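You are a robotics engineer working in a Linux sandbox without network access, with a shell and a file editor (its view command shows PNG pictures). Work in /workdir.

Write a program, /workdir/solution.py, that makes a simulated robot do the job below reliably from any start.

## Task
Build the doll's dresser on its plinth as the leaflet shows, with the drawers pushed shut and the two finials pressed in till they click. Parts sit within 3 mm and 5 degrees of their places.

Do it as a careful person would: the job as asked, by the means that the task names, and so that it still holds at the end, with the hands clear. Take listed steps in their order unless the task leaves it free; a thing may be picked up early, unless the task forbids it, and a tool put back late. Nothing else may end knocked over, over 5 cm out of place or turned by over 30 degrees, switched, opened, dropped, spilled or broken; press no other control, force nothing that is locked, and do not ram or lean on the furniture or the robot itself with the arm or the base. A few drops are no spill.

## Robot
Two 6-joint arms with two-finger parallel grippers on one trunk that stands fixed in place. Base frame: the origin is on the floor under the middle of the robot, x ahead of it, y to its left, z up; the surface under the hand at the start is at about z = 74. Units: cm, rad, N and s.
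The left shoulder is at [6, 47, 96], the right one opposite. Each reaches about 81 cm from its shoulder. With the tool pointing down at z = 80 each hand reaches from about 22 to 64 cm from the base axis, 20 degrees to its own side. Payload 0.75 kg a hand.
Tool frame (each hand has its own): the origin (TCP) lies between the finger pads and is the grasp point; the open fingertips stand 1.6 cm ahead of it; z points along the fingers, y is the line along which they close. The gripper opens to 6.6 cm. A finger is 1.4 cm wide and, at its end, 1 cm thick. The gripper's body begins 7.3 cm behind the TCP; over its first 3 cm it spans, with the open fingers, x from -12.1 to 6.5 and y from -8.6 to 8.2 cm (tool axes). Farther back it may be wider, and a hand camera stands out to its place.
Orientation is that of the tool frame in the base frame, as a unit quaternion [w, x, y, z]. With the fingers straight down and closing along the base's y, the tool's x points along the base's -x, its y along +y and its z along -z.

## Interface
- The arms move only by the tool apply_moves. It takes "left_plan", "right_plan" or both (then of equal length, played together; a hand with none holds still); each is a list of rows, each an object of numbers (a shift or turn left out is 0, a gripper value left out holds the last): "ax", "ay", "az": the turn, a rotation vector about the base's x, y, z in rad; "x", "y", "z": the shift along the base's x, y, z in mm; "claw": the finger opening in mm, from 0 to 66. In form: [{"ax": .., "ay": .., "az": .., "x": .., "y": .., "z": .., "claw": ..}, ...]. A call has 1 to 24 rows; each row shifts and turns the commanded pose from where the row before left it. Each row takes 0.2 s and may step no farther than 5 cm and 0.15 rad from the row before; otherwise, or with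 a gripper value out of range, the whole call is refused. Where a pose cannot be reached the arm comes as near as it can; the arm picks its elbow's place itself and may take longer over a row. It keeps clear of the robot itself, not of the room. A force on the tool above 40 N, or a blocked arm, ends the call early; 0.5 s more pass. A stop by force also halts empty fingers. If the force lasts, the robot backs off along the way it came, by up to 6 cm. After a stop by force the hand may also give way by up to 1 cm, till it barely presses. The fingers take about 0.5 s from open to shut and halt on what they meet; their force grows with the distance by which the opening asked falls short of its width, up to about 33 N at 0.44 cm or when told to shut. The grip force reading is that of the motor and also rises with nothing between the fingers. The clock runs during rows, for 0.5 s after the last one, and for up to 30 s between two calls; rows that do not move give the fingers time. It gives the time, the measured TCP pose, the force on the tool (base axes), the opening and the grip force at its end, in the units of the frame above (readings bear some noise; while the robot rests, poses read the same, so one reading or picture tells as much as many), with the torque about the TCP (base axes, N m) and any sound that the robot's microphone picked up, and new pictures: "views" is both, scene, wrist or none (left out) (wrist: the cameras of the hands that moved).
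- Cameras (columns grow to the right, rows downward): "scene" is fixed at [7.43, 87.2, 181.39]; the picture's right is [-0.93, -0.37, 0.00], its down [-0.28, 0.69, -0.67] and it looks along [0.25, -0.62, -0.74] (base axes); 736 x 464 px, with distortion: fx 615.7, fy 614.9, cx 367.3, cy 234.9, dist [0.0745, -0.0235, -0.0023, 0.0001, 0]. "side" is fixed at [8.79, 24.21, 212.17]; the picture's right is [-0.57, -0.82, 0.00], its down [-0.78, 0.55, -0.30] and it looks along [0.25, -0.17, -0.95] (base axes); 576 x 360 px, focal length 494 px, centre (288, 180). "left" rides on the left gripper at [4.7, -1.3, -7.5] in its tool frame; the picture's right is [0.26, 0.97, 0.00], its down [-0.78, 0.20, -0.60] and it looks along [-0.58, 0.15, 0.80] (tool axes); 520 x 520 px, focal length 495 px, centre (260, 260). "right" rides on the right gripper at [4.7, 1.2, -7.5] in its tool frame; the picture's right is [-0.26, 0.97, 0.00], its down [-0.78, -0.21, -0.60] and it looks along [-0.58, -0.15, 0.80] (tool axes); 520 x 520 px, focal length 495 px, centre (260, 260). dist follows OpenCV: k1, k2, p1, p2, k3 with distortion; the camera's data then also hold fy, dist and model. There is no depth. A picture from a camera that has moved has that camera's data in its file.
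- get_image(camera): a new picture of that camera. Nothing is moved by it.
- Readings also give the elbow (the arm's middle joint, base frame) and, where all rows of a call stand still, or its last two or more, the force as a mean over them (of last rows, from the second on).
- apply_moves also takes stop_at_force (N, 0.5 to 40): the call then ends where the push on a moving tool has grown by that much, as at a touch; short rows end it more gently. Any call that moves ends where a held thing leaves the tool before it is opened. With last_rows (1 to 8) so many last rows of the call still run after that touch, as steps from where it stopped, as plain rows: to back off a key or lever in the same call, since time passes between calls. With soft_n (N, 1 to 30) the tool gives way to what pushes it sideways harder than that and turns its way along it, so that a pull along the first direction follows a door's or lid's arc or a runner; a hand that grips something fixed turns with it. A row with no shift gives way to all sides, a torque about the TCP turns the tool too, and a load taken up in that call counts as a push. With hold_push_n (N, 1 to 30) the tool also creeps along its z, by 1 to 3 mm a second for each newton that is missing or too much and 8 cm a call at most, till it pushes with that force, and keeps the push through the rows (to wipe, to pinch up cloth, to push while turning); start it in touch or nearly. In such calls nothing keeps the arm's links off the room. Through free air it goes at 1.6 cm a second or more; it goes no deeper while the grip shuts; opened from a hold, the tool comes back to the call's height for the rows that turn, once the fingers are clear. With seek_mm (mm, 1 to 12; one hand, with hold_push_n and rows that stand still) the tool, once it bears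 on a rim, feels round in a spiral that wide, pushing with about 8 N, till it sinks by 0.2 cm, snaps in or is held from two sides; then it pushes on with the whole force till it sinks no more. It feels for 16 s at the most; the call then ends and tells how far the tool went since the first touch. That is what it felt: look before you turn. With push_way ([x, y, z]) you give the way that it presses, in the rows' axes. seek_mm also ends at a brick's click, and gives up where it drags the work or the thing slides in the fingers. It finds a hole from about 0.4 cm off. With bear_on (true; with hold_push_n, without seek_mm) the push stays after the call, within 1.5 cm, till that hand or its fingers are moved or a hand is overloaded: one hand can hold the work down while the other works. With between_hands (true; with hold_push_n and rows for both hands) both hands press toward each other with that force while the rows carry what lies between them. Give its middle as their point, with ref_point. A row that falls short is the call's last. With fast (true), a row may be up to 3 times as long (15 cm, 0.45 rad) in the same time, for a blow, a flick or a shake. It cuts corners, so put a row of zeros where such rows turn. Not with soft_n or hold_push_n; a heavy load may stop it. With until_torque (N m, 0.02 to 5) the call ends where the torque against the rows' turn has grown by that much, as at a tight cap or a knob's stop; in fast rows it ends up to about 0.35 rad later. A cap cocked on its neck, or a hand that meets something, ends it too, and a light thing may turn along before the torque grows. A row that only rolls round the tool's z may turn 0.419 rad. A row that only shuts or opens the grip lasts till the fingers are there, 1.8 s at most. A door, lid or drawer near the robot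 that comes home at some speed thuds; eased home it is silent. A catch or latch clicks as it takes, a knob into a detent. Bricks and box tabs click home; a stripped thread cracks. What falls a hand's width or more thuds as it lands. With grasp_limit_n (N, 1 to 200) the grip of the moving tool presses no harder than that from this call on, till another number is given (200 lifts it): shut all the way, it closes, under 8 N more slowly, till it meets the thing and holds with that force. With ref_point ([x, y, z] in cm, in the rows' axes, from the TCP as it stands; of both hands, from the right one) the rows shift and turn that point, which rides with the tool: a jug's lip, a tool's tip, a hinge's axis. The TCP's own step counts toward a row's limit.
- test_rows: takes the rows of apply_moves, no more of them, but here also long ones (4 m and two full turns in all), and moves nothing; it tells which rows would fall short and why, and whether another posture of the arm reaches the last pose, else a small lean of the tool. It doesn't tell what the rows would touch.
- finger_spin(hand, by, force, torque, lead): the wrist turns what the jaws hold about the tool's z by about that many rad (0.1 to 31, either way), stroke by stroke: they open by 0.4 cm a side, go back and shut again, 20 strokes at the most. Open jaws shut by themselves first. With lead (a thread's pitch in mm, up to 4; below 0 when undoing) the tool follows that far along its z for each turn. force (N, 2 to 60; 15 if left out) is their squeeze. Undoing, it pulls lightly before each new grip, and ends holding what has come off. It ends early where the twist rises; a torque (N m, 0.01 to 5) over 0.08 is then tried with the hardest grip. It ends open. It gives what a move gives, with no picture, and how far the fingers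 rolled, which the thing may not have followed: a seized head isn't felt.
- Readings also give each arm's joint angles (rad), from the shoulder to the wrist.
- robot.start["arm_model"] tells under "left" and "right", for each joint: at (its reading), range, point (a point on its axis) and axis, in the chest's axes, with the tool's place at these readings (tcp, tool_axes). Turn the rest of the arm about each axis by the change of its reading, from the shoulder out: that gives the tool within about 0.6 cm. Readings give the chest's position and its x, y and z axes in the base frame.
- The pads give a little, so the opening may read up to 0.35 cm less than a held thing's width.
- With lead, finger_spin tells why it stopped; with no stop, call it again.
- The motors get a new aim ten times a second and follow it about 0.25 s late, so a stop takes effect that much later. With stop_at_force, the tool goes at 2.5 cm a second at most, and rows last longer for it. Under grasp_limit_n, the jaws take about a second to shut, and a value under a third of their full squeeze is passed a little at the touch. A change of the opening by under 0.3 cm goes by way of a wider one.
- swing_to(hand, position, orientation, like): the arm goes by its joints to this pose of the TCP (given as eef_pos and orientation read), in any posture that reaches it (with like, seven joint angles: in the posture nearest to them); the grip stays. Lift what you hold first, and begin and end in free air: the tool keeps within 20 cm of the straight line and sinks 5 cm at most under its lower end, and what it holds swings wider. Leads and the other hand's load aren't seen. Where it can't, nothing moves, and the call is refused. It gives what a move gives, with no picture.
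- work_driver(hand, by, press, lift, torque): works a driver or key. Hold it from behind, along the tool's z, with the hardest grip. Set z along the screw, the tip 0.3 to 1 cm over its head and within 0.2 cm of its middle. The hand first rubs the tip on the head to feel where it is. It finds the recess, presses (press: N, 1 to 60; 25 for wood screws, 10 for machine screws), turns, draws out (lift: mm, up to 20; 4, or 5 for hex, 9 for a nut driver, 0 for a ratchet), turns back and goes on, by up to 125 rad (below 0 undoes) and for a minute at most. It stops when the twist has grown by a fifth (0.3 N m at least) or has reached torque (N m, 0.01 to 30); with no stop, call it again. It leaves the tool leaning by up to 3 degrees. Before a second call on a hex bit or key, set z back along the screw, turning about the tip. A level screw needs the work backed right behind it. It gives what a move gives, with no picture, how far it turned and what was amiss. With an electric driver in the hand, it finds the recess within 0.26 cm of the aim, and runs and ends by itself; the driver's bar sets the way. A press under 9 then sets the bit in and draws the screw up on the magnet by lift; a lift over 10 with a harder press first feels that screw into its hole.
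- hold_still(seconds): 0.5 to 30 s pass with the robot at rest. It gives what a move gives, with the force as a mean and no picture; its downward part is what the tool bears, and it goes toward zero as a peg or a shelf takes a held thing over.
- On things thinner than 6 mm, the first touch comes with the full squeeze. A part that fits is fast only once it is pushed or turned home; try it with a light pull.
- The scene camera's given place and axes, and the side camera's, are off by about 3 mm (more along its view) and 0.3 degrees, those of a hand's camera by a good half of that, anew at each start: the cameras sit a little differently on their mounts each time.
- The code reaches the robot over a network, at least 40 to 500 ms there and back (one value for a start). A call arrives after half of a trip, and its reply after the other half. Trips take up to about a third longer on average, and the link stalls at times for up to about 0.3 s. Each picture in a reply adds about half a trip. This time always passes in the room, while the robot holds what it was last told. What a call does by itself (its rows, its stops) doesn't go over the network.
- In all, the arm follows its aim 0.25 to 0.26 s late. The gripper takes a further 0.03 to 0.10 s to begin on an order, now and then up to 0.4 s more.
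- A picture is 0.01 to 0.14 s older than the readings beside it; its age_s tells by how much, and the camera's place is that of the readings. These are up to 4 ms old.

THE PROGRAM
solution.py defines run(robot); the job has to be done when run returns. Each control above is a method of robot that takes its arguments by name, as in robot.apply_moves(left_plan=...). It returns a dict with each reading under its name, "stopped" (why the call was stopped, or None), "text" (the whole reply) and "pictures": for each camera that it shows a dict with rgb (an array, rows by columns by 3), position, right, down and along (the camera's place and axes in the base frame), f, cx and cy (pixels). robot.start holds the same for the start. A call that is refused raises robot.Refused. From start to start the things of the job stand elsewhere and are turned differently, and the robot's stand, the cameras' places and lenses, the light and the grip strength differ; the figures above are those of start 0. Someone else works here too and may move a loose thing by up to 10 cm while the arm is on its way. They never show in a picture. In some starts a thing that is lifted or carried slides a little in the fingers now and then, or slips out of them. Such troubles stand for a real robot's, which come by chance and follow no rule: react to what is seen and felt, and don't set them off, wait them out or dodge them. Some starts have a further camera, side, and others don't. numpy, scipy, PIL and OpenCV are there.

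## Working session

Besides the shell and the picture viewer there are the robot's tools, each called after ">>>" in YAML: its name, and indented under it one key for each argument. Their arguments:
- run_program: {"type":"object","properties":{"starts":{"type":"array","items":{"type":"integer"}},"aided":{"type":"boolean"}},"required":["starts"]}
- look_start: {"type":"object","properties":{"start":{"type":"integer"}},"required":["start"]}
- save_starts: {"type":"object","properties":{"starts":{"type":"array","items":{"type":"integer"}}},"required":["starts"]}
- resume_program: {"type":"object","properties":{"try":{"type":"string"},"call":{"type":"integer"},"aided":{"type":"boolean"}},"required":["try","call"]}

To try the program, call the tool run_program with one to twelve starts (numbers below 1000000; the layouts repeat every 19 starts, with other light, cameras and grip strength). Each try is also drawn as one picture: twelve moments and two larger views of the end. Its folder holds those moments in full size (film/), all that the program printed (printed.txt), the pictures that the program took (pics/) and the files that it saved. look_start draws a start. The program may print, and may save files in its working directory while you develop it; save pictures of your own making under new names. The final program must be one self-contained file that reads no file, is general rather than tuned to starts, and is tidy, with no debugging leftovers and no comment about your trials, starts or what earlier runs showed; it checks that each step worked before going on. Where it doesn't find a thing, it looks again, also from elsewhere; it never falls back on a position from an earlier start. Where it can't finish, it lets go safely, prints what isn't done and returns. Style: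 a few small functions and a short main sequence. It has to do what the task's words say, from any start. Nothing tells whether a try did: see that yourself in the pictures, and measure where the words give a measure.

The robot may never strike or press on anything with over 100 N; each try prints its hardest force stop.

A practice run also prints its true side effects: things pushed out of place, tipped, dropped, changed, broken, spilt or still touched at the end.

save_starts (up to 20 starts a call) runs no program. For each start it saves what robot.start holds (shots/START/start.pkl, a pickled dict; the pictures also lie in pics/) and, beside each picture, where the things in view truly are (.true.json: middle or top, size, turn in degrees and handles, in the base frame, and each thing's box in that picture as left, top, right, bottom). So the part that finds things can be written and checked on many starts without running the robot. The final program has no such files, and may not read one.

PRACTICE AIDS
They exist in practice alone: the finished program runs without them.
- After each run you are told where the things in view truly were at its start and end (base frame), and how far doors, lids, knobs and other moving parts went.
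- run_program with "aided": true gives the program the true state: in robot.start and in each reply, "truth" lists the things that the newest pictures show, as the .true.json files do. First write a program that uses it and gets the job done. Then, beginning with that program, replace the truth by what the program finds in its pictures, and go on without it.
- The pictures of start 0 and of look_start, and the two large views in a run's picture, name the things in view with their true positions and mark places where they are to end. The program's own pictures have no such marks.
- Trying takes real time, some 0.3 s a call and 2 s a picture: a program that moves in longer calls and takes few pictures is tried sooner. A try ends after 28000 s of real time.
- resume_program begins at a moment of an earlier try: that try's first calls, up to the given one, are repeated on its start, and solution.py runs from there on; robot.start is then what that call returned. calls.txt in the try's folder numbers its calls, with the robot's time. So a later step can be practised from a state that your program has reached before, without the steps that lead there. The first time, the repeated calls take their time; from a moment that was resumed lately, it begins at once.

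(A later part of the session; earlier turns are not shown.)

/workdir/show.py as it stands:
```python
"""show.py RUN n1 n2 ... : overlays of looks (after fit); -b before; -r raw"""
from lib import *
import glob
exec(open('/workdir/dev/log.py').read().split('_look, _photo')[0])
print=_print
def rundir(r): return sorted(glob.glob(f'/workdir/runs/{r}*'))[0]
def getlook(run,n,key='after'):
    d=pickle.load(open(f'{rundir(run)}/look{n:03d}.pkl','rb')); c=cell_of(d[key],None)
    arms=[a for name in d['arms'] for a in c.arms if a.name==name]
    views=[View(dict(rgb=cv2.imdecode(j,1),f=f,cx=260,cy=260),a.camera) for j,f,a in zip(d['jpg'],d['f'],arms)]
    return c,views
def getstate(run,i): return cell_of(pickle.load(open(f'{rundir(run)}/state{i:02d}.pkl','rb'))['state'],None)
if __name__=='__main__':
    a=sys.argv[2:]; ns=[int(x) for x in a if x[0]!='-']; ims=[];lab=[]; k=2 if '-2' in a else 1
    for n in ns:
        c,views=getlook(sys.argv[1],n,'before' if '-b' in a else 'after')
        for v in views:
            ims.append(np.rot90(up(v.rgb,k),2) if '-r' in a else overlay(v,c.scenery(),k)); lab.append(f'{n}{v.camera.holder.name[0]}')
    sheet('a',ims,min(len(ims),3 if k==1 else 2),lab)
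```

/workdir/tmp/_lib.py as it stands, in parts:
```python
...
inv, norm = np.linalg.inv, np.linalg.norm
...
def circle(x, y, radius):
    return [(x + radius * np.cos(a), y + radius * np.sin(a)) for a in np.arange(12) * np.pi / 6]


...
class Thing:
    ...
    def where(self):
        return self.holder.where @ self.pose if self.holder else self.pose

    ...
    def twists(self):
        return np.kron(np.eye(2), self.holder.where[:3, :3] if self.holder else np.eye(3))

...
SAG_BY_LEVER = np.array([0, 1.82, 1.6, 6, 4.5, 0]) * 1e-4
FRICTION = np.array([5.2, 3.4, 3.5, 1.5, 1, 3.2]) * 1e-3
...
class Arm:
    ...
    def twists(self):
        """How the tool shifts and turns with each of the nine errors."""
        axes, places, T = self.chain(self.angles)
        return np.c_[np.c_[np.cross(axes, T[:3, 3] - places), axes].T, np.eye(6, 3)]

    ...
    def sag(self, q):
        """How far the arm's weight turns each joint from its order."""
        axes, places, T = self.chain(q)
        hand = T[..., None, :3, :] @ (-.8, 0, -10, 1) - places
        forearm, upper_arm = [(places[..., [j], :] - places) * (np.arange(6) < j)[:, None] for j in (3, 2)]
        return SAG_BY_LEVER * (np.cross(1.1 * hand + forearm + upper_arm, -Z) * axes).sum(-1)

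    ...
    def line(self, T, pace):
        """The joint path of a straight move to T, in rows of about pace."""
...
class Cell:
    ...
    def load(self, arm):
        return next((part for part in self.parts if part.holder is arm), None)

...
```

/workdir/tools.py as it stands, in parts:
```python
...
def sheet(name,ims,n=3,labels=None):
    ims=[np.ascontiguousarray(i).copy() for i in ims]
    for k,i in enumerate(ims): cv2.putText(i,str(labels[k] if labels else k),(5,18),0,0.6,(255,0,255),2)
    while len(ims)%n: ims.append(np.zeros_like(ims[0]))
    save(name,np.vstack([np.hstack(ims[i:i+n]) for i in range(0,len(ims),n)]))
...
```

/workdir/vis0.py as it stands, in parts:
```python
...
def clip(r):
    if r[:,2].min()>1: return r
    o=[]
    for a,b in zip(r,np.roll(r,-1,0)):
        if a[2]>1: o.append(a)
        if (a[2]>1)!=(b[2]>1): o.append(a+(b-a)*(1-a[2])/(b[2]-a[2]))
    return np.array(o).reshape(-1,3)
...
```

```bash
cd /workdir && sed -n '/STEP 6/,$p' runs/010_start4/log.txt | grep -v ' move ' | grep -v 'mate drawer shelf' | sed 's/changed [^t]*true-est/t-e/; s/look\([0-9]*\) .* all/look\1/' | cut -c1-150 | grep -v '^\S* \S*  look[0-9]* [0-9/]*$' | head -150
```

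```text
[183 356s] === STEP 6 red drawer
[183 356s] take red drawer at [-9.41 18.03  1.54] left w5.5 at [-1.2  0.   0.5] z[ 0.5   0.   -0.87] cam[0.9 0.  0.5]
[189 378s]  look40 249/485 MISSED red drawer 77/308
[189 378s]      red drawer 77/308 at [-9.41 17.92  1.54] [ 0.5 -1.7 93.3] t-e +0.1 +1.8 -0.4 yaw 90 tilt 0
[189 378s]    MISHAP in take the red drawer is not where it was
[189 378s] PRINT red drawer: the red drawer is not where it was
[189 378s] recover 
[189 378s] look_down_on -7 22
[191 389s] take red drawer at [-9.38 18.09  1.53] left w5.5 at [-1.2  0.   0.5] z[ 0.5   0.   -0.87] cam[0.9 0.  0.5]
[193 394s]      red drawer 230/283 at [-9.4  18.13  1.52] [-0.5  0.1 90.5] t-e -0.0 -0.3 -0.2 yaw 90 tilt 0
[198 405s] fit_in red drawer to [-1.  -3.1  3. ]
[203 420s]      red drawer 382/424 togo 5.85 off -58.0 +0.5 -1.2|+0.3 -0.9 -0.6 t-e -1.2 +0.4 +1.1 yaw 0 tilt 1
[208 426s]      red drawer 314/372 togo 4.21 off -41.7 -0.3 -0.9|-0.2 +0.5 +0.3 t-e -0.4 +0.2 +0.8 yaw 0 tilt 1
[211 431s]      red drawer 175/227 togo 1.86 off -18.4 -0.1 -0.3|+0.1 -1.1 -0.2 t-e -1.7 -0.0 +0.3 yaw -1 tilt 1
[211 431s] let_go 
[214 438s] seat 
[216 438s]      red drawer 270/317 togo 2.00 off -19.3 -0.1 -1.2|-0.1 +0.3 -0.5 t-e +0.2 -0.0 +0.1 yaw -1 tilt 0
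[216 438s] press red drawer 0.5
[221 453s]      red drawer 73/138 togo 1.94 off -18.9 +0.0 -2.6|-2.0 -0.4 -0.7 t-e +0.0 -0.2 +1.6 yaw -1 tilt 0
[227 462s]      red drawer 22/32 togo -0.04 off +1.0 -0.7 -2.3|-1.6 -0.6 -0.8 t-e +0.1 +0.4 +1.2 yaw 0 tilt 0
[227 462s] === STEP 7 red drawer
[227 462s] take red drawer at [-16.86   3.13   1.53] left w5.5 at [-1.2  0.   0.5] z[ 0.34  0.   -0.94] cam[0.9 0.  0.3]
[231 477s]      red drawer 179/231 at [-16.87   3.17   1.52] [ -0.7  -0.  129.6] t-e -0.3 -0.7 -0.2 yaw 130 tilt 0
[235 486s] fit_in red drawer to [-1.   3.1  3. ]
[241 503s]      red drawer 338/426 togo 5.91 off -59.1 -0.0 -0.2|-0.2 -1.0 +0.1 t-e -0.1 -0.0 +0.2 yaw 0 tilt 1
[247 510s]      red drawer 282/367 togo 4.19 off -41.4 +0.1 +0.7|+0.0 -0.1 -0.1 t-e +0.4 +1.0 +0.3 yaw 0 tilt 1
[250 514s]      red drawer 144/217 togo 1.93 off -18.8 +1.3 -0.8|+0.4 +0.0 -0.2 t-e +0.7 -1.3 +0.8 yaw 0 tilt 1
[250 514s] let_go 
[253 520s] seat 
[255 520s]      red drawer 181/242 togo 1.90 off -18.5 +0.1 -0.2|-0.3 -0.5 -0.2 t-e +0.3 -0.1 -0.8 yaw 0 tilt 0
[255 520s] press red drawer 0.5
[260 533s]      red drawer 143/250 togo 1.89 off -17.5 +1.4 -1.3|+0.0 -0.3 -0.9 t-e -0.6 -1.5 +0.3 yaw 0 tilt 0
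[266 542s]      red drawer 91/117 togo -0.03 off +0.5 +0.9 -0.4|+0.2 +0.8 +0.8 t-e +0.4 -1.0 -0.7 yaw 0 tilt 0
[266 542s] === STEP 8 blue drawer
[266 542s] take blue drawer at [-17.46 -30.99   1.53] right w5.5 at [-1.2  0.   0.5] z[ 0.5   0.   -0.87] cam[-0.9  0.  -0.5]
[269 552s]      blue drawer 304/370 at [-17.49 -30.82   1.53] [-0.1  0.2 -0.2] t-e -0.1 +0.2 -0.3 yaw 0 tilt 0
[273 562s] lay_down [-17.    -4.     1.53] [[0.5, -0.9, 0.0], [0.9, 0.5, 0.0], [0.0, 0.0, 1.0]]
[279 588s]      blue drawer 268/384 at [-16.64  -3.85   4.26] [ 0.3 -0.6 59.6] t-e -0.6 -1.5 +0.4 yaw 60 tilt 1
[281 592s] let_go 
[284 598s] take blue drawer at [-16.89  -4.09   1.53] left w5.5 at [-1.2  0.   0.5] z[ 0.5   0.   -0.87] cam[-0.9  0.  -0.5]
[288 611s]      blue drawer 280/351 at [-17.    -4.13   1.5 ] [-0.1  0.2 60.6] t-e +0.0 -0.7 -0.0 yaw 61 tilt 0
[292 620s] fit_in blue drawer to [-1.  -3.1  6.8]
[297 632s]      blue drawer 349/469 togo 5.81 off -57.7 +0.2 +0.4|+0.4 -0.0 -0.1 t-e -0.4 -0.3 -0.5 yaw 0 tilt 1
[301 636s]      blue drawer 292/355 togo 4.12 off -40.9 +0.4 +0.4|+0.1 -0.8 -0.1 t-e -0.2 -0.4 -0.5 yaw 0 tilt 0
[304 640s]      blue drawer 227/295 togo 1.94 off -19.1 +0.7 -0.2|+0.3 -0.1 -0.0 t-e -0.1 +0.2 +0.1 yaw 0 tilt 0
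[304 640s] let_go 
[307 647s] seat 
[309 647s]      blue drawer 276/327 togo 1.92 off -18.9 +0.5 -0.7|-0.0 -0.4 -0.2 t-e -0.3 +0.4 -0.6 yaw 0 tilt 0
[309 647s] press blue drawer 0.5
[314 656s]      blue drawer 139/169 togo 1.91 off -18.7 +0.5 -0.7|+0.1 +0.3 -0.5 t-e -0.4 +0.5 -0.4 yaw 0 tilt 0
[321 667s]      blue drawer 99/123 togo 0.07 off +1.1 +0.4 -1.2|+0.1 +2.5 +1.2 t-e +0.8 -0.3 +0.2 yaw 0 tilt 0
[321 667s] === STEP 9 blue drawer
[321 667s] take blue drawer at [ -8.41 -30.98   1.53] right w5.5 at [-1.2  0.   0.5] z[ 0.5   0.   -0.87] cam[-0.9  0.  -0.5]
[324 678s]      blue drawer 296/372 at [ -8.39 -30.81   1.54] [-0.2  0.  -0.2] t-e -1.1 +0.1 -0.4 yaw 0 tilt 0
[330 690s] lay_down [-17.    -4.     1.53] [[0.5, -0.9, 0.0], [0.9, 0.5, 0.0], [0.0, 0.0, 1.0]]
[335 706s]      blue drawer 298/395 at [-16.86  -3.93   4.01] [-0.1  0.1 59.4] t-e -0.4 -0.7 +0.9 yaw 60 tilt 0
[337 710s] let_go 
[340 716s] take blue drawer at [-16.96  -3.98   1.53] left w5.5 at [-1.2  0.   0.5] z[ 0.5   0.   -0.87] cam[-0.9  0.  -0.5]
[344 728s]      blue drawer 286/356 at [-16.95  -4.01   1.5 ] [-0.1  0.2 60.5] t-e -0.5 -0.9 -0.0 yaw 60 tilt 0
[348 737s] fit_in blue drawer to [-1.   3.1  6.8]
[354 751s]      blue drawer 307/443 togo 5.85 off -58.2 +0.8 +1.5|+0.3 -0.0 -0.1 t-e +0.0 +0.4 -0.5 yaw 0 tilt 0
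[359 757s]      blue drawer 244/315 togo 4.21 off -41.8 +1.0 -0.5|-0.2 -0.7 -0.1 t-e -0.3 +0.1 -0.6 yaw 0 tilt 0
[362 761s]      blue drawer 208/284 togo 1.99 off -19.5 +0.9 -0.3|+0.2 -0.1 -0.2 t-e -0.6 +0.4 +0.3 yaw 0 tilt 0
[362 761s] let_go 
[365 768s] seat 
[367 768s]      blue drawer 241/292 togo 2.03 off -19.5 +0.8 -0.5|-0.2 -0.4 -0.4 t-e +0.4 +0.4 -0.6 yaw 0 tilt 0
[367 768s] press blue drawer 0.5
[372 779s]      blue drawer 125/182 togo 2.14 off -19.3 +0.0 -0.6|+0.1 -0.1 -1.4 t-e +0.2 +1.1 -0.3 yaw 0 tilt 0
[379 789s]      blue drawer 42/74 togo 0.11 off -0.1 -0.4 -0.6|-0.0 +1.8 -0.6 t-e +1.0 +0.5 -0.3 yaw -1 tilt 0
[379 789s] === STEP 10 rack side
[379 789s] take rack side at [-16.6  27.    5.1] left w0.6 at [-0.4  0.   3.3] z[ 0.17  0.   -0.98] cam[-1.   0.  -0.2]
[382 800s]      rack side 105/121 at [-16.63  27.01   5.1 ] [0.  0.  0.1] t-e +0.3 -0.1 -0.0 yaw 0 tilt 0
[389 814s] fit_in rack side to [ 0.8 -6.2 13.4]
[396 836s]      rack side 131/183 togo 2.24 off +2.5 -1.9 +22.4|-0.2 -1.3 +0.4 t-e +1.1 -0.3 -0.8 yaw 0 tilt 1
[402 844s]      rack side 149/202 togo 0.38 off -0.6 +0.4 +3.8|+0.0 -0.1 +0.7 t-e +0.9 +0.3 +0.0 yaw 0 tilt 0
[405 846s]      rack side 146/202 togo -0.04 off -0.8 +0.4 -0.4|-0.2 -0.0 +0.3 t-e +0.2 -0.7 +0.4 yaw 0 tilt 1
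[405 846s] let_go 
[408 853s] seat 
[410 853s]      rack side 175/217 togo -0.05 off -1.0 +0.2 -0.5|-0.0 -0.3 +0.1 t-e +0.7 -0.4 +0.4 yaw 0 tilt 0
[410 853s] === STEP 11 rack side
[410 853s] take rack side at [-16.6  31.5   5.1] left w0.6 at [-0.4  0.   3.3] z[ 0.  0. -1.] cam[-1.  0. -0.]
[413 862s]      rack side 97/119 at [-16.69  31.51   5.1 ] [ 0.  -0.2 -0. ] t-e +0.9 -0.1 -0.0 yaw 0 tilt 0
[417 872s] fit_in rack side to [ 0.8  6.2 13.4]
[421 880s]      rack side 95/120 togo 1.89 off +3.3 +1.9 +18.9|+0.3 +0.0 +0.3 t-e +0.9 +0.0 -0.3 yaw 0 tilt 1
[427 887s]      rack side 85/114 togo 0.20 off -0.7 +0.1 +2.0|+0.3 -0.1 +0.3 t-e +1.0 +0.5 -0.5 yaw 0 tilt 0
[430 889s]      rack side 79/116 togo -0.06 off -0.4 +0.4 -0.6|-0.3 +0.9 +0.4 t-e +0.8 -0.1 +0.2 yaw 0 tilt 0
[430 889s] let_go 
[433 896s] seat 
[435 896s]      rack side 136/160 togo -0.03 off -1.0 +0.3 -0.3|-0.1 -0.2 +0.0 t-e +0.3 -0.2 -0.2 yaw 0 tilt 0
[435 896s] === STEP 12 plate shelf
[435 896s] take plate shelf at [-17.5 -18.2   1.1] right w2.4 at [ 0.  -5.   0.3] z[ 0.    0.34 -0.94] cam[ 0.  -0.9 -0.3]
[438 905s]      plate shelf 215/222 at [-17.54 -18.2    1.1 ] [ 0.1  0.  -0. ] t-e +0.4 -0.0 -0.0 yaw 0 tilt 0
[442 914s] hand_over 
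[445 922s]      plate shelf 129/159 at [-13.13 -21.21   8.46] [ 13.2  67.6 -41.2] t-e +0.3 -0.9 +0.4 yaw -39 tilt 67
[445 922s] take plate shelf at [-13.13 -21.21   8.46] left w0.6 at [-0.6  0.   0. ] z[ 0.98 -0.17  0.  ] cam[-0.2 -1.   0. ]
[449 930s]      plate shelf 332/353 at [-13.19 -21.29   8.35] [ 12.8  67.4 -41.4] t-e +0.9 -0.1 -0.5 yaw -39 tilt 67
[456 944s] fit_in plate shelf to [ 0.8   0.   12.15]
[464 974s]      plate shelf 128/182 togo 3.69 off -36.6 +0.2 -1.7|+0.8 +0.4 +0.4 t-e +1.0 +0.5 -0.8 yaw 0 tilt 1
[470 981s]      plate shelf 106/163 togo 2.08 off -20.5 -0.1 -3.0|+0.4 +0.5 -0.1 t-e -0.1 +0.7 -0.6 yaw 0 tilt 1
[476 988s]  look89 691/850 MISSED rack side 17/65 MISSED rack side 13/44
[476 988s]      plate shelf 140/153 togo 0.92 off -8.8 +1.5 -1.7|+0.3 +0.0 +0.4 t-e +0.6 -0.3 -0.7 yaw 0 tilt 1
[479 991s]  look90 386/798 MISSED back panel 8/99 MISSED rack side 10/67 MISSED rack side 9/60
[479 991s]      plate shelf 128/157 togo 0.19 off -1.7 -0.9 +1.4|-0.1 +0.2 +0.1 t-e +1.7 +1.8 -3.9 yaw 0 tilt 1
[479 991s] let_go 
[482 998s] seat 
[484 998s]  look91 664/1097 MISSED plate shelf 10/219
[484 998s]      plate shelf 10/219 togo 0.19 off -0.8 -1.2 +1.0|-0.4 +0.1 -0.8 t-e -16.7 +1.9 -25.6 yaw -3 tilt 0
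[484 998s]    MISHAP in seat the plate shelf is not in its joints
[484 998s] PRINT plate shelf: the plate shelf is not in its joints
[484 998s] recover 
[484 998s] seat 
[486 998s]  look92 656/1096 MISSED plate shelf 8/217
[486 998s]      plate shelf 8/217 togo 0.19 off -0.7 -1.0 +1.5|-0.1 +0.2 -0.8 t-e -16.7 +1.7 -26.1 yaw -3 tilt 0
[486 998s]    MISHAP in seat the plate shelf is not in its joints
[486 998s] PRINT plate shelf: the plate shelf is not in its joints
[486 998s] real 1949 cpu 109
```

```bash
cd /workdir && python3 crop.py 010_start4 73 at=-1,3,6 k=3 h=110
```

```text
(no output)
```

View /workdir/tmp/a.png

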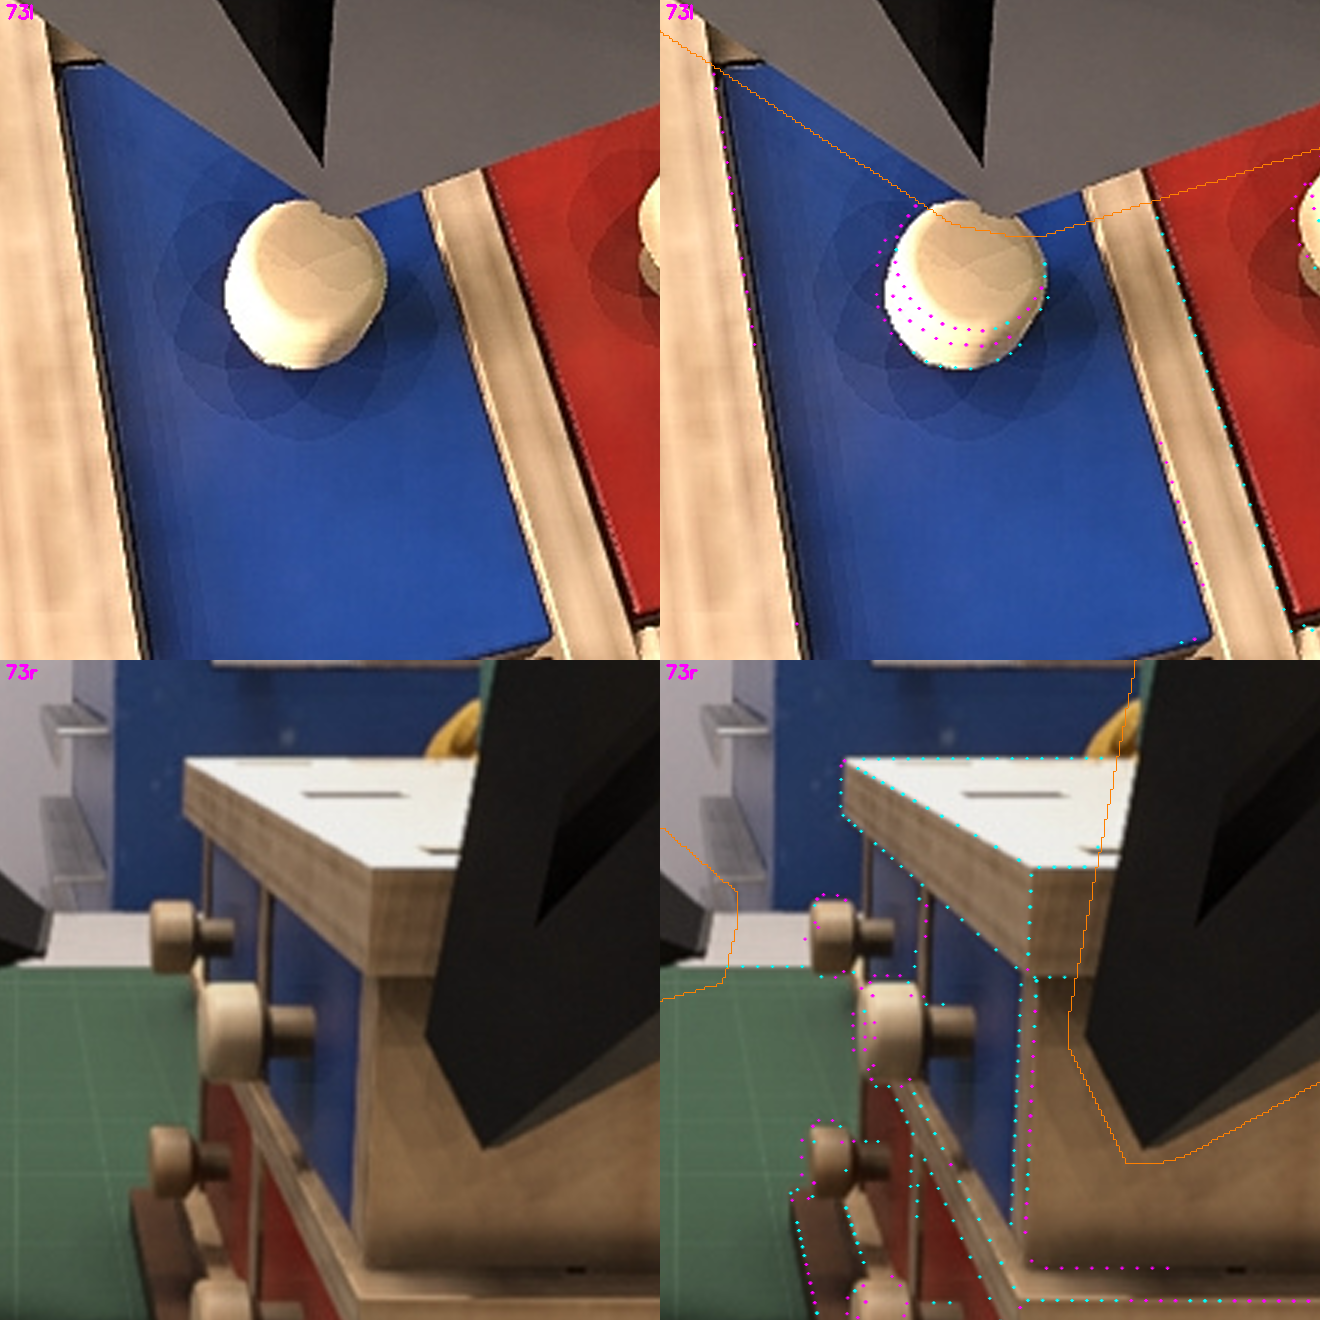

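```bash
cd /workdir && sed -n '/fit_in plate shelf/,/let_go/p' runs/010_start4/log.txt | grep -v 'mate drawer shelf' | cut -c1-190; python3 crop.py 010_start4 87 88 89 at=0.8,0,12 k=1 h=200 n=4
```

```text
[456 944s] fit_in plate shelf to [ 0.8   0.   12.15]
[464 974s]  look87 l +0.7 +0.9 +1.5|+0.1 -0.4 +0.1 r -0.2 +1.1 +1.3|-0.1 -0.3 +0.3 all 762/959
[464 974s]      plate shelf 128/182 togo 3.69 off -36.6 +0.2 -1.7|+0.8 +0.4 +0.4 changed +0.4 -0.0 +1.5|-0.2 -0.1 +0.1 true-est +1.0 +0.5 -0.8 yaw 0 tilt 1
[465 977s]        l move +8.1 -0.0 +1.5 miss -1.9 +0.6 -2.7|+0.7 +0.9 +0.1 F [-5.5, 4.4, 3.8] open 0.47/33.5 
[466 978s]        l move +1.9 -0.6 +2.7 miss -1.0 +0.1 -2.4|+0.6 +0.6 +0.3 F [-3.4, 2.8, 3.9] open 0.47/33.1 
[467 979s]        l move +1.0 -0.1 +2.4 miss -1.1 -0.6 -1.2|+0.5 +0.3 +0.1 F [-0.2, -2.1, 0.0] open 0.47/32.9 
[468 981s]        l move +10.6 +0.6 +1.2 miss -1.6 +0.1 -2.7|+0.3 +0.7 +0.1 F [-4.8, 5.0, 5.5] open 0.47/33.4 
[470 981s]  look88 l +0.0 -0.1 +0.1|+0.0 -0.2 -0.0 r +0.2 +0.1 -0.2|-0.0 +0.0 +0.0 all 783/944
[470 981s]      plate shelf 106/163 togo 2.08 off -20.5 -0.1 -3.0|+0.4 +0.5 -0.1 changed -0.0 +0.0 +0.1|+0.1 +0.2 +0.0 true-est -0.1 +0.7 -0.6 yaw 0 tilt 1
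[471 984s]        l move +4.0 +0.1 +2.8 miss -1.7 +0.8 -2.6|+0.3 +0.6 +0.2 F [-2.4, 2.8, -0.8] open 0.47/33.2 
[472 985s]        l move +1.7 -0.8 +2.6 miss -1.3 +0.4 -2.1|+0.2 +0.5 +0.2 F [-2.9, 3.5, -0.3] open 0.47/32.9 
[473 986s]        l move +1.3 -0.4 +2.1 miss -0.6 +1.0 -1.8|+0.2 +0.4 +0.3 F [-2.6, 2.4, -0.5] open 0.47/32.6 
[474 988s]        l move +10.1 -1.0 +1.8 miss -0.9 +0.9 -1.2|+0.1 +0.3 +0.3 F [-4.9, 3.8, 2.9] open 0.47/33.2 
[476 988s]  look89 l -0.3 -0.5 -0.5|-0.0 +0.1 -0.1 r -0.5 +0.4 -0.1|-0.0 -0.0 +0.0 all 691/850 MISSED rack side 17/65 MISSED rack side 13/44
[476 988s]      plate shelf 140/153 togo 0.92 off -8.8 +1.5 -1.7|+0.3 +0.0 +0.4 changed -0.3 +0.0 -0.1|+0.3 -0.3 +0.2 true-est +0.6 -0.3 -0.7 yaw 0 tilt 1
[477 991s]        l move +8.8 -1.3 +1.7 miss -1.2 +1.2 -2.1|+0.3 +0.5 +0.2 F [-5.6, 5.3, 3.3] open 0.47/33.1 
[479 991s]  look90 l -0.3 -0.8 +3.5|-0.2 -0.5 -0.1 r +0.1 -0.2 -0.2|-0.0 +0.0 +0.0 all 386/798 MISSED back panel 8/99 MISSED rack side 10/67 MISSED rack side 9/60
[479 991s]      plate shelf 128/157 togo 0.19 off -1.7 -0.9 +1.4|-0.1 +0.2 +0.1 changed +1.1 -0.0 -0.2|-0.1 -0.0 -0.2 true-est +1.7 +1.8 -3.9 yaw 0 tilt 1
[479 991s] let_go 
```

View /workdir/tmp/a.png

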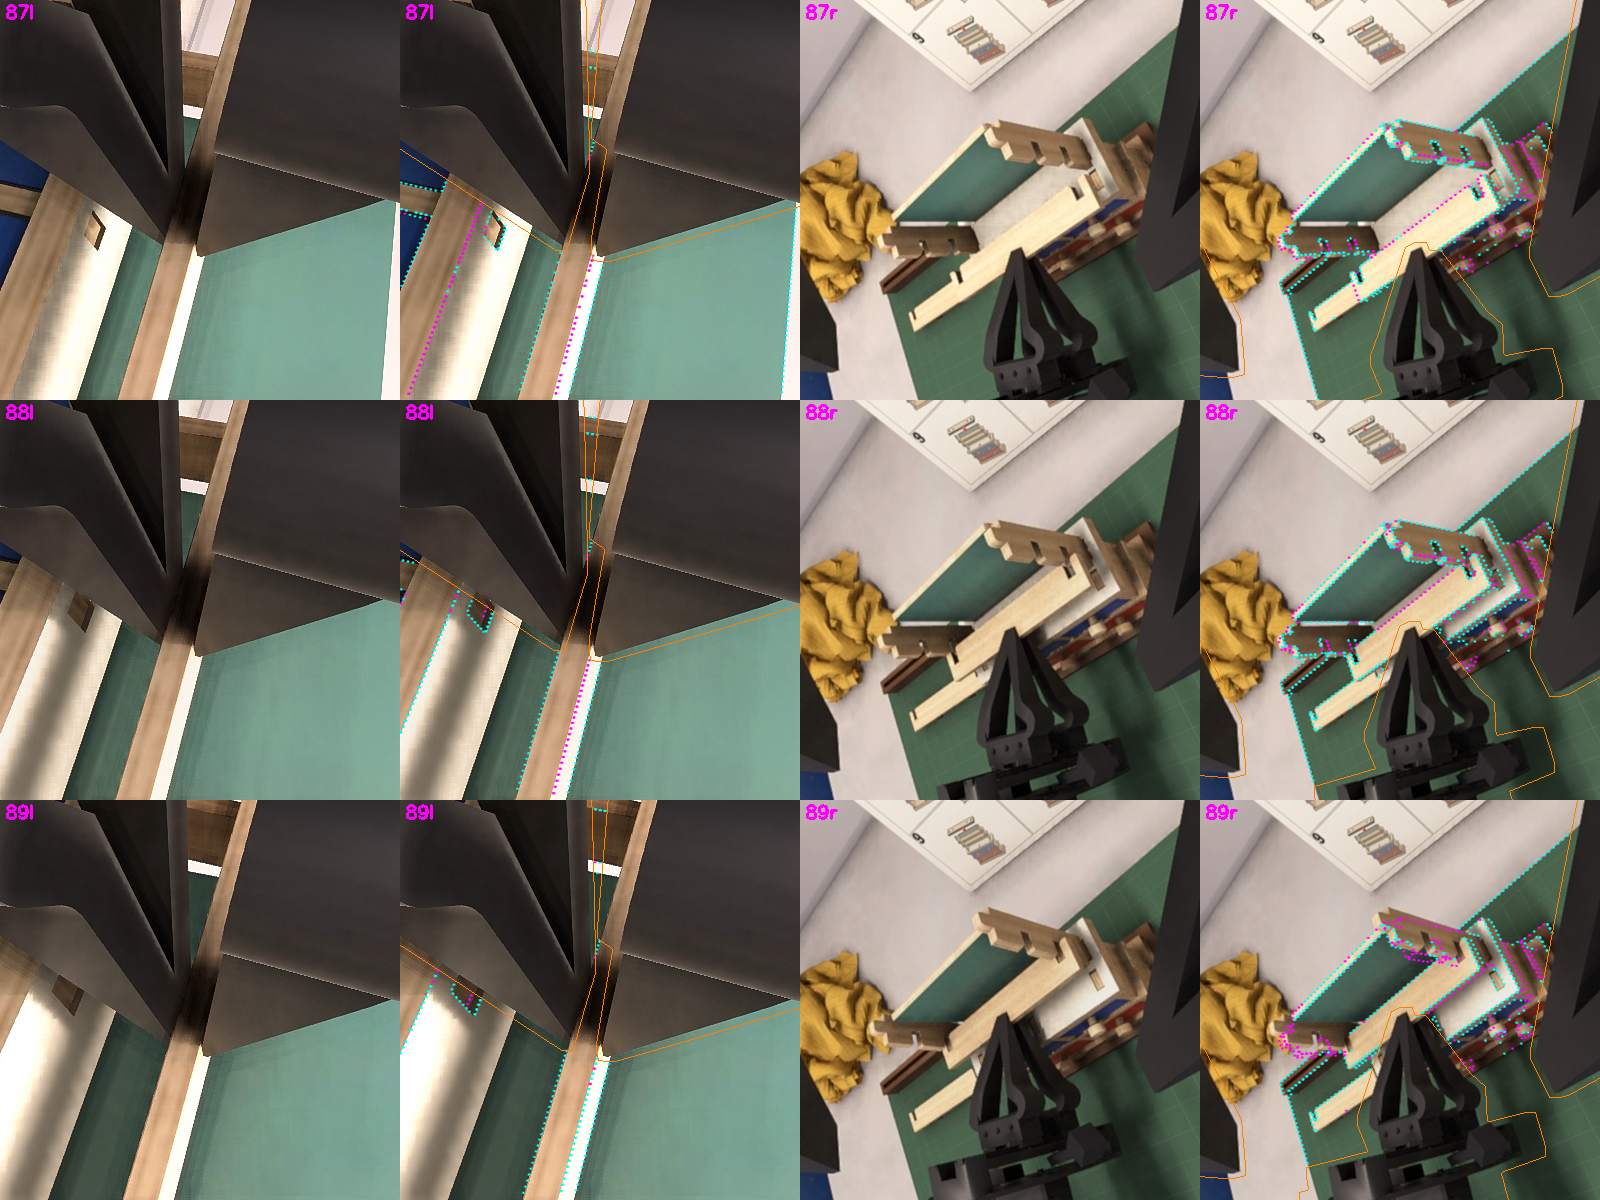

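```bash
cd /workdir && cat > tmp/t18.py <<'E'
import sys; sys.path.insert(0,'/workdir')
from show import *
rows=[]
for d in sorted(glob.glob('runs/009*')+glob.glob('runs/01*')):
    try: mv=pickle.load(open(d+'/moves.pkl','rb'))
    except Exception: continue
    c=getstate(d.split('/')[1],0)
    prev={}
    for m in mv:
        if m[0]!='move': continue
        _,name,start,path,order,reading,error,force,trim,phase,F=m
        arm=[a for a in c.arms if a.name==name][0]; arm.error=error
        P=np.vstack([start,path]); r=np.arange(len(P)-1)
        head=(P[np.minimum(r+3,len(r))]-P[np.maximum(r-4,0)])[-1]
        q=reading+error[:6]; lev=arm.sag(q)/np.where(SAG_BY_LEVER>0,SAG_BY_LEVER,1)
        rows.append(dict(run=d,name=name,q=q,lev=lev,head=head,total=P[-1]-P[0],dev=reading-order,miss=q-path[-1],force=force,phase=phase,trim=trim,n=len(path),J=arm.twists()[:,:6] if arm.read is None else None,F=F))
pickle.dump(rows,open('tmp/mv.pkl','wb'))
print(len(rows))
for kind,sel in (('travel',lambda r:r['phase']=='travel'),('go',lambda r:r['phase']!='travel' and r['force'] is None),('slide',lambda r:r['force'] is not None and not r['force'].any() and r['phase']=='take')):
    R=[r for r in rows if sel(r)]; print(kind,len(R))
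    for j in range(6):
        S=[r for r in R if abs(r['head'][j])>.004]
        y=np.array([r['dev'][j] for r in S])*1e3; L=np.array([r['lev'][j] for r in S]); h=np.sign([r['head'][j] for r in S])
        A=np.c_[np.ones(len(S)),L,h,h*abs(L)]; x=np.linalg.lstsq(A,y,rcond=None)[0]; res=y-A@x
        print(j,len(S),'const %.2f lever %.3f fric %.2f fric/lever %.3f'%tuple(x),'res sd %.2f'%res.std(),'now miss sd %.2f'%np.std([r['miss'][j]*1e3 for r in S]),'lev range',np.percentile(L,[0,50,100]))
E
python3 tmp/t18.py
```

```text
721
travel 203
0 173 const 0.79 lever 0.000 fric -5.30 fric/lever 0.000 res sd 2.62 now miss sd 2.21 lev range [0. 0. 0.]
1 192 const -2.70 lever 0.194 fric -0.32 fric/lever -0.106 res sd 4.10 now miss sd 3.33 lev range [ 38.07 111.19 157.94]
2 193 const 10.21 lever -0.011 fric -8.89 fric/lever 0.011 res sd 5.67 now miss sd 5.17 lev range [24.39 59.91 69.36]
3 171 const -0.03 lever 0.845 fric -2.07 fric/lever -0.103 res sd 4.47 now miss sd 4.75 lev range [-9.45 -0.18  7.63]
4 194 const 0.69 lever 0.679 fric -1.29 fric/lever 0.033 res sd 4.27 now miss sd 4.17 lev range [-10.69   0.66   8.32]
5 196 const 0.13 lever 0.000 fric -4.44 fric/lever 0.000 res sd 5.37 now miss sd 5.45 lev range [0. 0. 0.]
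go 202
0 97 const 1.26 lever 0.000 fric -5.48 fric/lever 0.000 res sd 2.64 now miss sd 1.84 lev range [0. 0. 0.]
1 129 const -9.39 lever 0.238 fric 0.98 fric/lever -0.111 res sd 4.62 now miss sd 3.04 lev range [ 50.47 122.48 156.79]
2 142 const 5.79 lever 0.062 fric -4.26 fric/lever -0.076 res sd 5.93 now miss sd 4.80 lev range [24.83 59.12 66.18]
3 99 const 0.13 lever 0.778 fric -3.18 fric/lever -0.059 res sd 4.62 now miss sd 4.68 lev range [-7.37  2.65  8.01]
4 147 const 0.97 lever 0.658 fric -1.61 fric/lever -0.266 res sd 4.41 now miss sd 4.31 lev range [-10.69   0.71   6.2 ]
5 103 const 0.48 lever 0.000 fric -5.59 fric/lever 0.000 res sd 5.40 now miss sd 5.43 lev range [0. 0. 0.]
slide 50
0 39 const 0.74 lever 0.000 fric -5.39 fric/lever 0.000 res sd 2.30 now miss sd 1.87 lev range [0. 0. 0.]
1 50 const -1.70 lever 0.043 fric -1.70 fric/lever 0.043 res sd 4.78 now miss sd 2.94 lev range [ 52.3   90.77 157.04]
2 43 const 4.60 lever 0.068 fric 1.68 fric/lever -0.174 res sd 4.84 now miss sd 3.47 lev range [39.28 47.07 64.97]
3 32 const -1.39 lever 0.750 fric -0.98 fric/lever -0.750 res sd 5.49 now miss sd 5.33 lev range [-5.98  2.85  4.92]
4 49 const 1.74 lever 0.665 fric -1.74 fric/lever 0.130 res sd 4.10 now miss sd 3.58 lev range [-5.76 -0.59  4.28]
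5 33 const 0.78 lever 0.000 fric -6.29 fric/lever 0.000 res sd 6.81 now miss sd 6.49 lev range [0. 0. 0.]
```

```bash
cd /workdir && cat > tmp/t19.py <<'E'
import sys; sys.path.insert(0,'/workdir')
from show import *
rows=pickle.load(open('tmp/mv.pkl','rb'))
R=[r for r in rows if '010_start4' in r['run'] and r['name']=='left']
np.set_printoptions(precision=0)
f=lambda v:' '.join(f'{x:5.0f}' for x in v)
for r in R[-16:]+R[60:84]:
    print(f"{r['phase'][:6]:6s} n{r['n']:3d} q",' '.join(f'{x:5.2f}' for x in r['q']),'| head',f(r['head']*1e3),'| dev',f(r['dev']*1e3),'| miss',f(r['miss']*1e3))
print(f(R[-1]['trim']*1e3), R[-1]['lev'])
E
python3 tmp/t19.py
```

```text
travel n 27 q  0.92  0.52  1.49  0.41  0.68  1.56 | head    16    23    67    30  -118   190 | dev    -2     6     6    -4    10     8 | miss    -0     5    -1    -1     2     6
take   n  4 q  0.93  0.57  1.47  0.42  0.64  1.54 | head    11    43   -20    21   -40   -14 | dev    -1     3    21    -9     7    11 | miss     0     2    -1    -6    -2     2
take   n  6 q  0.94  0.61  1.44  0.41  0.63  1.55 | head     7    36   -24     8   -13    -1 | dev    -1     4    16   -18     8    20 | miss     1     2    -6   -14     0    12
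take   n  2 q  0.94  0.61  1.44  0.41  0.63  1.55 | head    -1    -2     6    14    -0   -12 | dev     8    29     1   -18     9    22 | miss     3     2    -6   -14     2    12
travel n100 q  0.93  0.62  2.20 -2.35  1.32 -1.81 | head   -94   116   -94   -97    -9    39 | dev    19    -2    18    18    -4    -6 | miss    10    -0     5    17    -7   -11
fit_in n  4 q  0.91  0.62  2.19 -2.37  1.31 -1.81 | head   -24     6   -15   -32    -5    14 | dev    15    -5    20    13   -12    -8 | miss     5    -4     5    11   -14   -11
fit_in n  2 q  0.91  0.62  2.18 -2.37  1.31 -1.81 | head    -5     4    -5   -11    14    11 | dev    15    -2    15    15   -15    -8 | miss     5    -1     0    13   -11   -11
fit_in n  2 q  0.91  0.62  2.18 -2.38  1.32 -1.81 | head    -5     1    -0   -13    11    11 | dev    16     6    10    12   -11    -8 | miss     5    -1     0     8    -6    -9
fit_in n  5 q  0.89  0.63  2.16 -2.39  1.30 -1.81 | head   -27     8   -23   -28   -11     4 | dev    16    -2    18    14   -10    -4 | miss     4    -1     3     9   -10    -4
fit_in n  3 q  0.88  0.63  2.16 -2.40  1.29 -1.81 | head    -9    -0   -10    -7     0     1 | dev    16     9    20    14    -9    -0 | miss     4     0     5     8    -5    -3
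fit_in n  2 q  0.88  0.63  2.15 -2.40  1.29 -1.81 | head    -4    -0    -5    -8     5     3 | dev    16     9    18    14   -12    -2 | miss     4     0     3     8    -5    -3
fit_in n  2 q  0.88  0.63  2.15 -2.40  1.29 -1.81 | head    -4    -0    -3    -8     5     3 | dev    14     9    17    15   -12    -3 | miss     2     0     2     8    -5    -3
fit_in n  5 q  0.86  0.64  2.13 -2.41  1.28 -1.82 | head   -23     8   -26   -27   -12    -3 | dev    15    -2    18    16    -5     3 | miss     2    -1     3     8    -3    -2
fit_in n  5 q  0.84  0.64  2.11 -2.43  1.25 -1.82 | head   -21     3   -22   -25   -19     0 | dev    14    -2    21    14    -8    -0 | miss     2    -1     5     6    -6    -2
let_go n  5 q  0.87  0.62  2.14 -2.41  1.28 -1.81 | head    22   -13    37    18    24    10 | dev     2    24    -1    10    -8    -6 | miss    -0     4    -6     6     0    -5
let_go n  5 q  0.91  0.60  2.21 -2.37  1.31 -1.80 | head    47   -22    67    38    44    20 | dev     2    17     2     9   -17    -6 | miss    -1    -2    -2     6    -9    -6
travel n 22 q  0.34  0.48  1.56  0.59  1.00 -1.53 | head   -22  -103   197    -2    -4  -227 | dev     9    29     1    -7     4    19 | miss     3    -1    -2    -6     4    14
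fit_in n  5 q  0.34  0.50  1.56  0.60  1.00 -1.56 | head    -3    22    -0    14   -14   -43 | dev     6     4    12   -12     5    16 | miss    -0    -1     0    -5     5     9
fit_in n  2 q  0.34  0.50  1.56  0.60  1.00 -1.56 | head     0     1    -0     5    -5    -9 | dev    -1    12    12    -9     9     8 | miss    -0    -0     0    -2     9     1
fit_in n  2 q  0.34  0.50  1.56  0.60  1.00 -1.56 | head     0     0    -0     2    -9    -1 | dev    -1    16    12    -9     9     6 | miss    -0    -0     0    -2     7     1
fit_in n  5 q  0.34  0.52  1.57  0.60  0.97 -1.58 | head     0    16     9    12   -27   -18 | dev    -1     5     2    -4     4     7 | miss    -0     2     1   -10     1    -0
fit_in n  2 q  0.33  0.52  1.57  0.60  0.97 -1.59 | head    -2     2     6    13    -9   -12 | dev     6    -0    -5     6     7    10 | miss     0    -0    -4   -11     5     3
let_go n  5 q  0.32  0.50  1.58  0.59  0.99 -1.58 | head   -12   -22    -1    -9    25     5 | dev     7    28    13    -2    -1     3 | miss     1    -2     1    -1    -2     2
let_go n  5 q  0.30  0.46  1.57  0.57  1.04 -1.57 | head   -24   -41    -6   -16    50    10 | dev     8    31    14    -6     3     6 | miss     3     2    -3    -5     2     5
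travel n 47 q -0.10  0.54  1.16  0.35  1.48  1.43 | head   -23    11    -8    -8     6   157 | dev     7     5    18     2     2    -1 | miss     0    -2     0     3     1    -2
take   n  5 q -0.08  0.55  1.21  0.35  1.42  1.42 | head    15    16    42     5   -55    -6 | dev    -5    -0    10    -6    -3     6 | miss    -1    -7     7    -1    -6    -1
take   n  2 q -0.08  0.56  1.20  0.35  1.42  1.43 | head     1     7    -4     1     3     1 | dev    -4     7    18    -5     2     4 | miss    -1     2    -1    -1     2     1
take   n  6 q -0.07  0.57  1.23  0.35  1.39  1.42 | head    10     7    27     3   -37    -5 | dev    -5     8    -2    -6     9    10 | miss    -1     2    -6    -1     6     3Traceback (most recent call last):
  File "/workdir/tmp/t19.py", line 8, in <module>
    print(f"{r['phase'][:6]:6s} n{r['n']:3d} q",' '.join(f'{x:5.2f}' for x in r['q']),'| head',f(r['head']*1e3),'| dev',f(r['dev']*1e3),'| miss',f(r['miss']*1e3))
             ~~~~~~~~~~^^^^
TypeError: 'NoneType' object is not subscriptable
```

```bash
cd /workdir && cat > tmp/t20.py <<'E'
import sys; sys.path.insert(0,'/workdir')
from show import *
rows=pickle.load(open('tmp/mv.pkl','rb'))
c=getstate('010_start4',0)
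for r in rows:
    arm=[a for a in c.arms if a.name==r['name']][0]; arm.error=np.zeros(9); arm.reading=r['q']; r['J']=arm.twists()[:,:6]
    r['free']=r['force'] is None or (not r['force'].any() and r['phase'] in('take','fit_in') and r['n']<7)
seqs=collections.defaultdict(list)
for r in rows: seqs[r['run'],r['name']].append(r)
def run(p,show=False):
    S,F0,FS,QT,QF,Rr,P0=p['S'],p['F0'],p['FS'],p['QT'],p['QF'],p['R'],p['P0']
    out=[];J=[]
    for seq in seqs.values():
        x=np.zeros((6,2)); P=np.zeros((6,2,2)); P[:,0,0]=5**2; P[:,1,1]=P0**2
        for r in seq:
            d=norm(r['total']*(1,1,1,.5,.5,.5)); 
            P[:,0,0]+=QT**2*(d+.01); P[:,1,1]+=QF**2*(d+.01)
            sag=S*r['lev']; h=np.clip(r['head']/.0025,-1,1); H=np.c_[np.ones(6),-h]
            pred=sag-(F0+FS*abs(sag))*h+(H*x).sum(1); e=r['dev']*1e3-pred; ok=abs(h)==1
            if r['free']:
                if r['phase']!='travel': out.append(np.where(ok,e,np.nan)); J.append(r['J']@np.where(ok,e,0)*1e-3)
                PH=(P@H[...,None])[...,0]; K=PH/((H*PH).sum(1)+Rr**2)[:,None]*ok[:,None]
                x+=K*np.clip(e,-15,15)[:,None]; P-=K[:,:,None]*PH[:,None,:]
    out=np.array(out); J=np.array(J)
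    if show: print('joint',np.sqrt(np.nanmean(out**2,0)),'cart mm',np.sqrt((J[:,:3]**2).mean(0))*10,'p90',np.percentile(abs(J[:,:3]),90,axis=0)*10)
    return np.nanmean(np.minimum(out**2,100),0)
p=dict(S=SAG_BY_LEVER*1e3,F0=FRICTION*1e3,FS=np.full(6,.4),QT=np.full(6,4.),QF=np.full(6,1.),R=np.full(6,2.),P0=np.full(6,1.5))
np.set_printoptions(precision=2)
M=np.array([r['J']@np.where(abs(r['head'])>.0025,r['miss'],0) for r in rows if r['free'] and r['phase']!='travel'])
print('now cart',np.sqrt((M[:,:3]**2).mean(0))*10,np.percentile(abs(M[:,:3]),90,axis=0)*10)
best=run(p,True)
for it in range(4):
    for k in ('QT','QF','P0','S','F0','FS'):
        for m in (1.5,1/1.5,1.15,1/1.15):
            q=dict(p); q[k]=p[k]*m; e=run(q); p[k]=np.where(e<best-1e-3,q[k],p[k]); best=np.minimum(e,best)
run(p,True)
for k,v in p.items(): print(k,v)
E
time python3 tmp/t20.py
```

```text
now cart [0.79 0.79 1.21] [1.36 1.26 1.89]
joint [1.96 3.   5.45 4.37 4.7  5.16] cart mm [0.92 0.94 1.47] p90 [1.46 1.51 2.26]
joint [1.57 2.65 5.09 4.01 4.31 4.75] cart mm [0.79 0.78 1.31] p90 [1.29 1.25 1.89]
S [0.   0.21 0.16 1.04 0.68 0.  ]
F0 [5.98 2.27 3.5  1.15 1.96 4.23]
FS [0.4  0.4  0.35 0.3  0.2  0.4 ]
QT [0.69 1.55 0.6  1.75 1.17 1.03]
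QF [0.29 0.11 0.11 0.11 0.11 0.11]
R [2. 2. 2. 2. 2. 2.]
P0 [5.06 0.17 0.67 0.17 0.17 0.17]
real	0m3.002s
user	0m3.053s
sys	0m0.076s
```

```bash
cd /workdir && cat > tmp/t21.py <<'E'
import sys; sys.path.insert(0,'/workdir')
from show import *
rows=pickle.load(open('tmp/mv.pkl','rb'))
seqs=collections.defaultdict(list)
S=np.array([0,.21,.16,.9,.68,0]);F0=np.array([5.6,2.3,3.5,1.3,1.6,4.4]);FS=np.array([.4,.4,.35,.3,.2,.4])
for r in rows:
    r['free']=r['force'] is None or (not r['force'].any() and r['phase'] in('take','fit_in') and r['n']<7)
    h=np.clip(r['head']/.0025,-1,1); sag=S*r['lev']; r['e']=np.where((abs(h)==1)&r['free'],r['dev']*1e3-sag+(F0+FS*abs(sag))*h,np.nan); r['h']=h
    seqs[r['run'],r['name']].append(r)
for seq in seqs.values():
    m=np.nanmean([r['e'] for r in seq],0)
    for r in seq: r['e']=r['e']-m
for j in range(6):
    P=np.array([(a['e'][j],b['e'][j],abs(b['total'][j]),a['h'][j]*b['h'][j],norm(b['total'])) for seq in seqs.values() for a,b in zip(seq,seq[1:])]); P=P[np.isfinite(P).all(1)]
    out=f'j{j}'
    for lo,hi in((0,.008),(.008,.02),(.02,.05),(.05,.2),(.2,9)):
        for sg in (1,-1):
            Q=P[(P[:,2]>=lo)&(P[:,2]<hi)&(P[:,3]==sg)]
            out+=f" {'|' if sg==1 else ''} {len(Q):3d} r{np.corrcoef(Q[:,0],Q[:,1])[0,1]:+.2f} s{Q[:,1].std():.1f}" if len(Q)>4 else '       -       '
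    print(out)
# cross-joint correlation
E=np.array([r['e'] for r in rows]); E=E[np.isfinite(E).all(1)]; print(len(E)); print(np.corrcoef(E.T))
im=np.full((900,1500,3),255,np.uint8)
for j in range(6):
    x0,y0=(j%3)*500,(j//3)*450
    for k,(key,seq) in enumerate(seqs.items()):
        if key!=('runs/010_start4','left'): continue
        q=np.array([r['q'][j] for r in seq]); 
        for r in seq:
            if np.isfinite(r['e'][j]): cv2.circle(im,(int(x0+10+480*(r['q'][j]-q.min())/np.ptp(q)),int(y0+225-r['e'][j]*10)),3,(255,0,0) if r['h'][j]>0 else (0,0,255),-1)
        cv2.putText(im,f'j{j} {q.min():.2f}..{q.max():.2f}',(x0+5,y0+15),0,.5,(0,0,0)); cv2.line(im,(x0,y0+225),(x0+490,y0+225),(0,0,0))
sheet('a',[im],1)
E
python3 tmp/t21.py 2>&1 | grep -v Warn
```

```text
j0 |  31 r+0.60 s2.7    8 r+0.74 s1.4 |  37 r+0.71 s2.1   12 r-0.03 s1.3 |  18 r+0.85 s3.6   18 r-0.23 s1.7 |  15 r-0.33 s2.5   27 r+0.12 s2.0 |  16 r+0.28 s2.4   38 r-0.24 s2.0
j1 |  46 r+0.66 s3.6    9 r+0.90 s3.3 |  26 r+0.33 s2.5    7 r+0.75 s2.5 |  61 r+0.46 s2.7   14 r+0.73 s4.2 |  28 r+0.55 s3.1   27 r+0.49 s3.7 |  38 r+0.38 s3.2   44 r-0.15 s3.4
j2 |  34 r+0.59 s3.7   29 r+0.21 s3.0 |  33 r+0.77 s5.9   32 r+0.09 s5.8 |  29 r+0.57 s5.2   23 r+0.19 s6.1 |  23 r+0.47 s5.4   13 r+0.27 s5.0 |  49 r+0.36 s4.7   46 r+0.20 s4.5
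j3 |  44 r+0.40 s3.5   21 r+0.34 s3.8 |  31 r+0.72 s6.0   15 r-0.06 s2.9 |  29 r+0.79 s4.8   14 r+0.25 s3.1 |  20 r-0.05 s4.9   16 r-0.28 s5.5 |  38 r-0.21 s4.6   27 r-0.19 s5.0
j4 |  36 r+0.28 s4.0   23 r+0.16 s4.2 |  25 r+0.63 s4.8   14 r+0.35 s4.1 |  56 r+0.41 s4.4   34 r+0.11 s4.7 |  37 r+0.46 s3.8   18 r+0.47 s5.0 |  34 r+0.17 s3.5   47 r-0.05 s3.3
j5 |  43 r+0.51 s3.0   20 r+0.11 s2.7 |  34 r+0.11 s3.8   25 r+0.42 s5.2 |  24 r+0.72 s6.4    8 r+0.62 s3.4 |  24 r+0.01 s4.1   11 r+0.22 s8.0 |  43 r+0.01 s5.5   48 r-0.08 s5.8
245
[[ 1.   -0.12  0.08  0.13 -0.06  0.13]
 [-0.12  1.   -0.74 -0.07  0.43  0.1 ]
 [ 0.08 -0.74  1.    0.04 -0.66 -0.1 ]
 [ 0.13 -0.07  0.04  1.   -0.08 -0.72]
 [-0.06  0.43 -0.66 -0.08  1.    0.05]
 [ 0.13  0.1  -0.1  -0.72  0.05  1.  ]]
```

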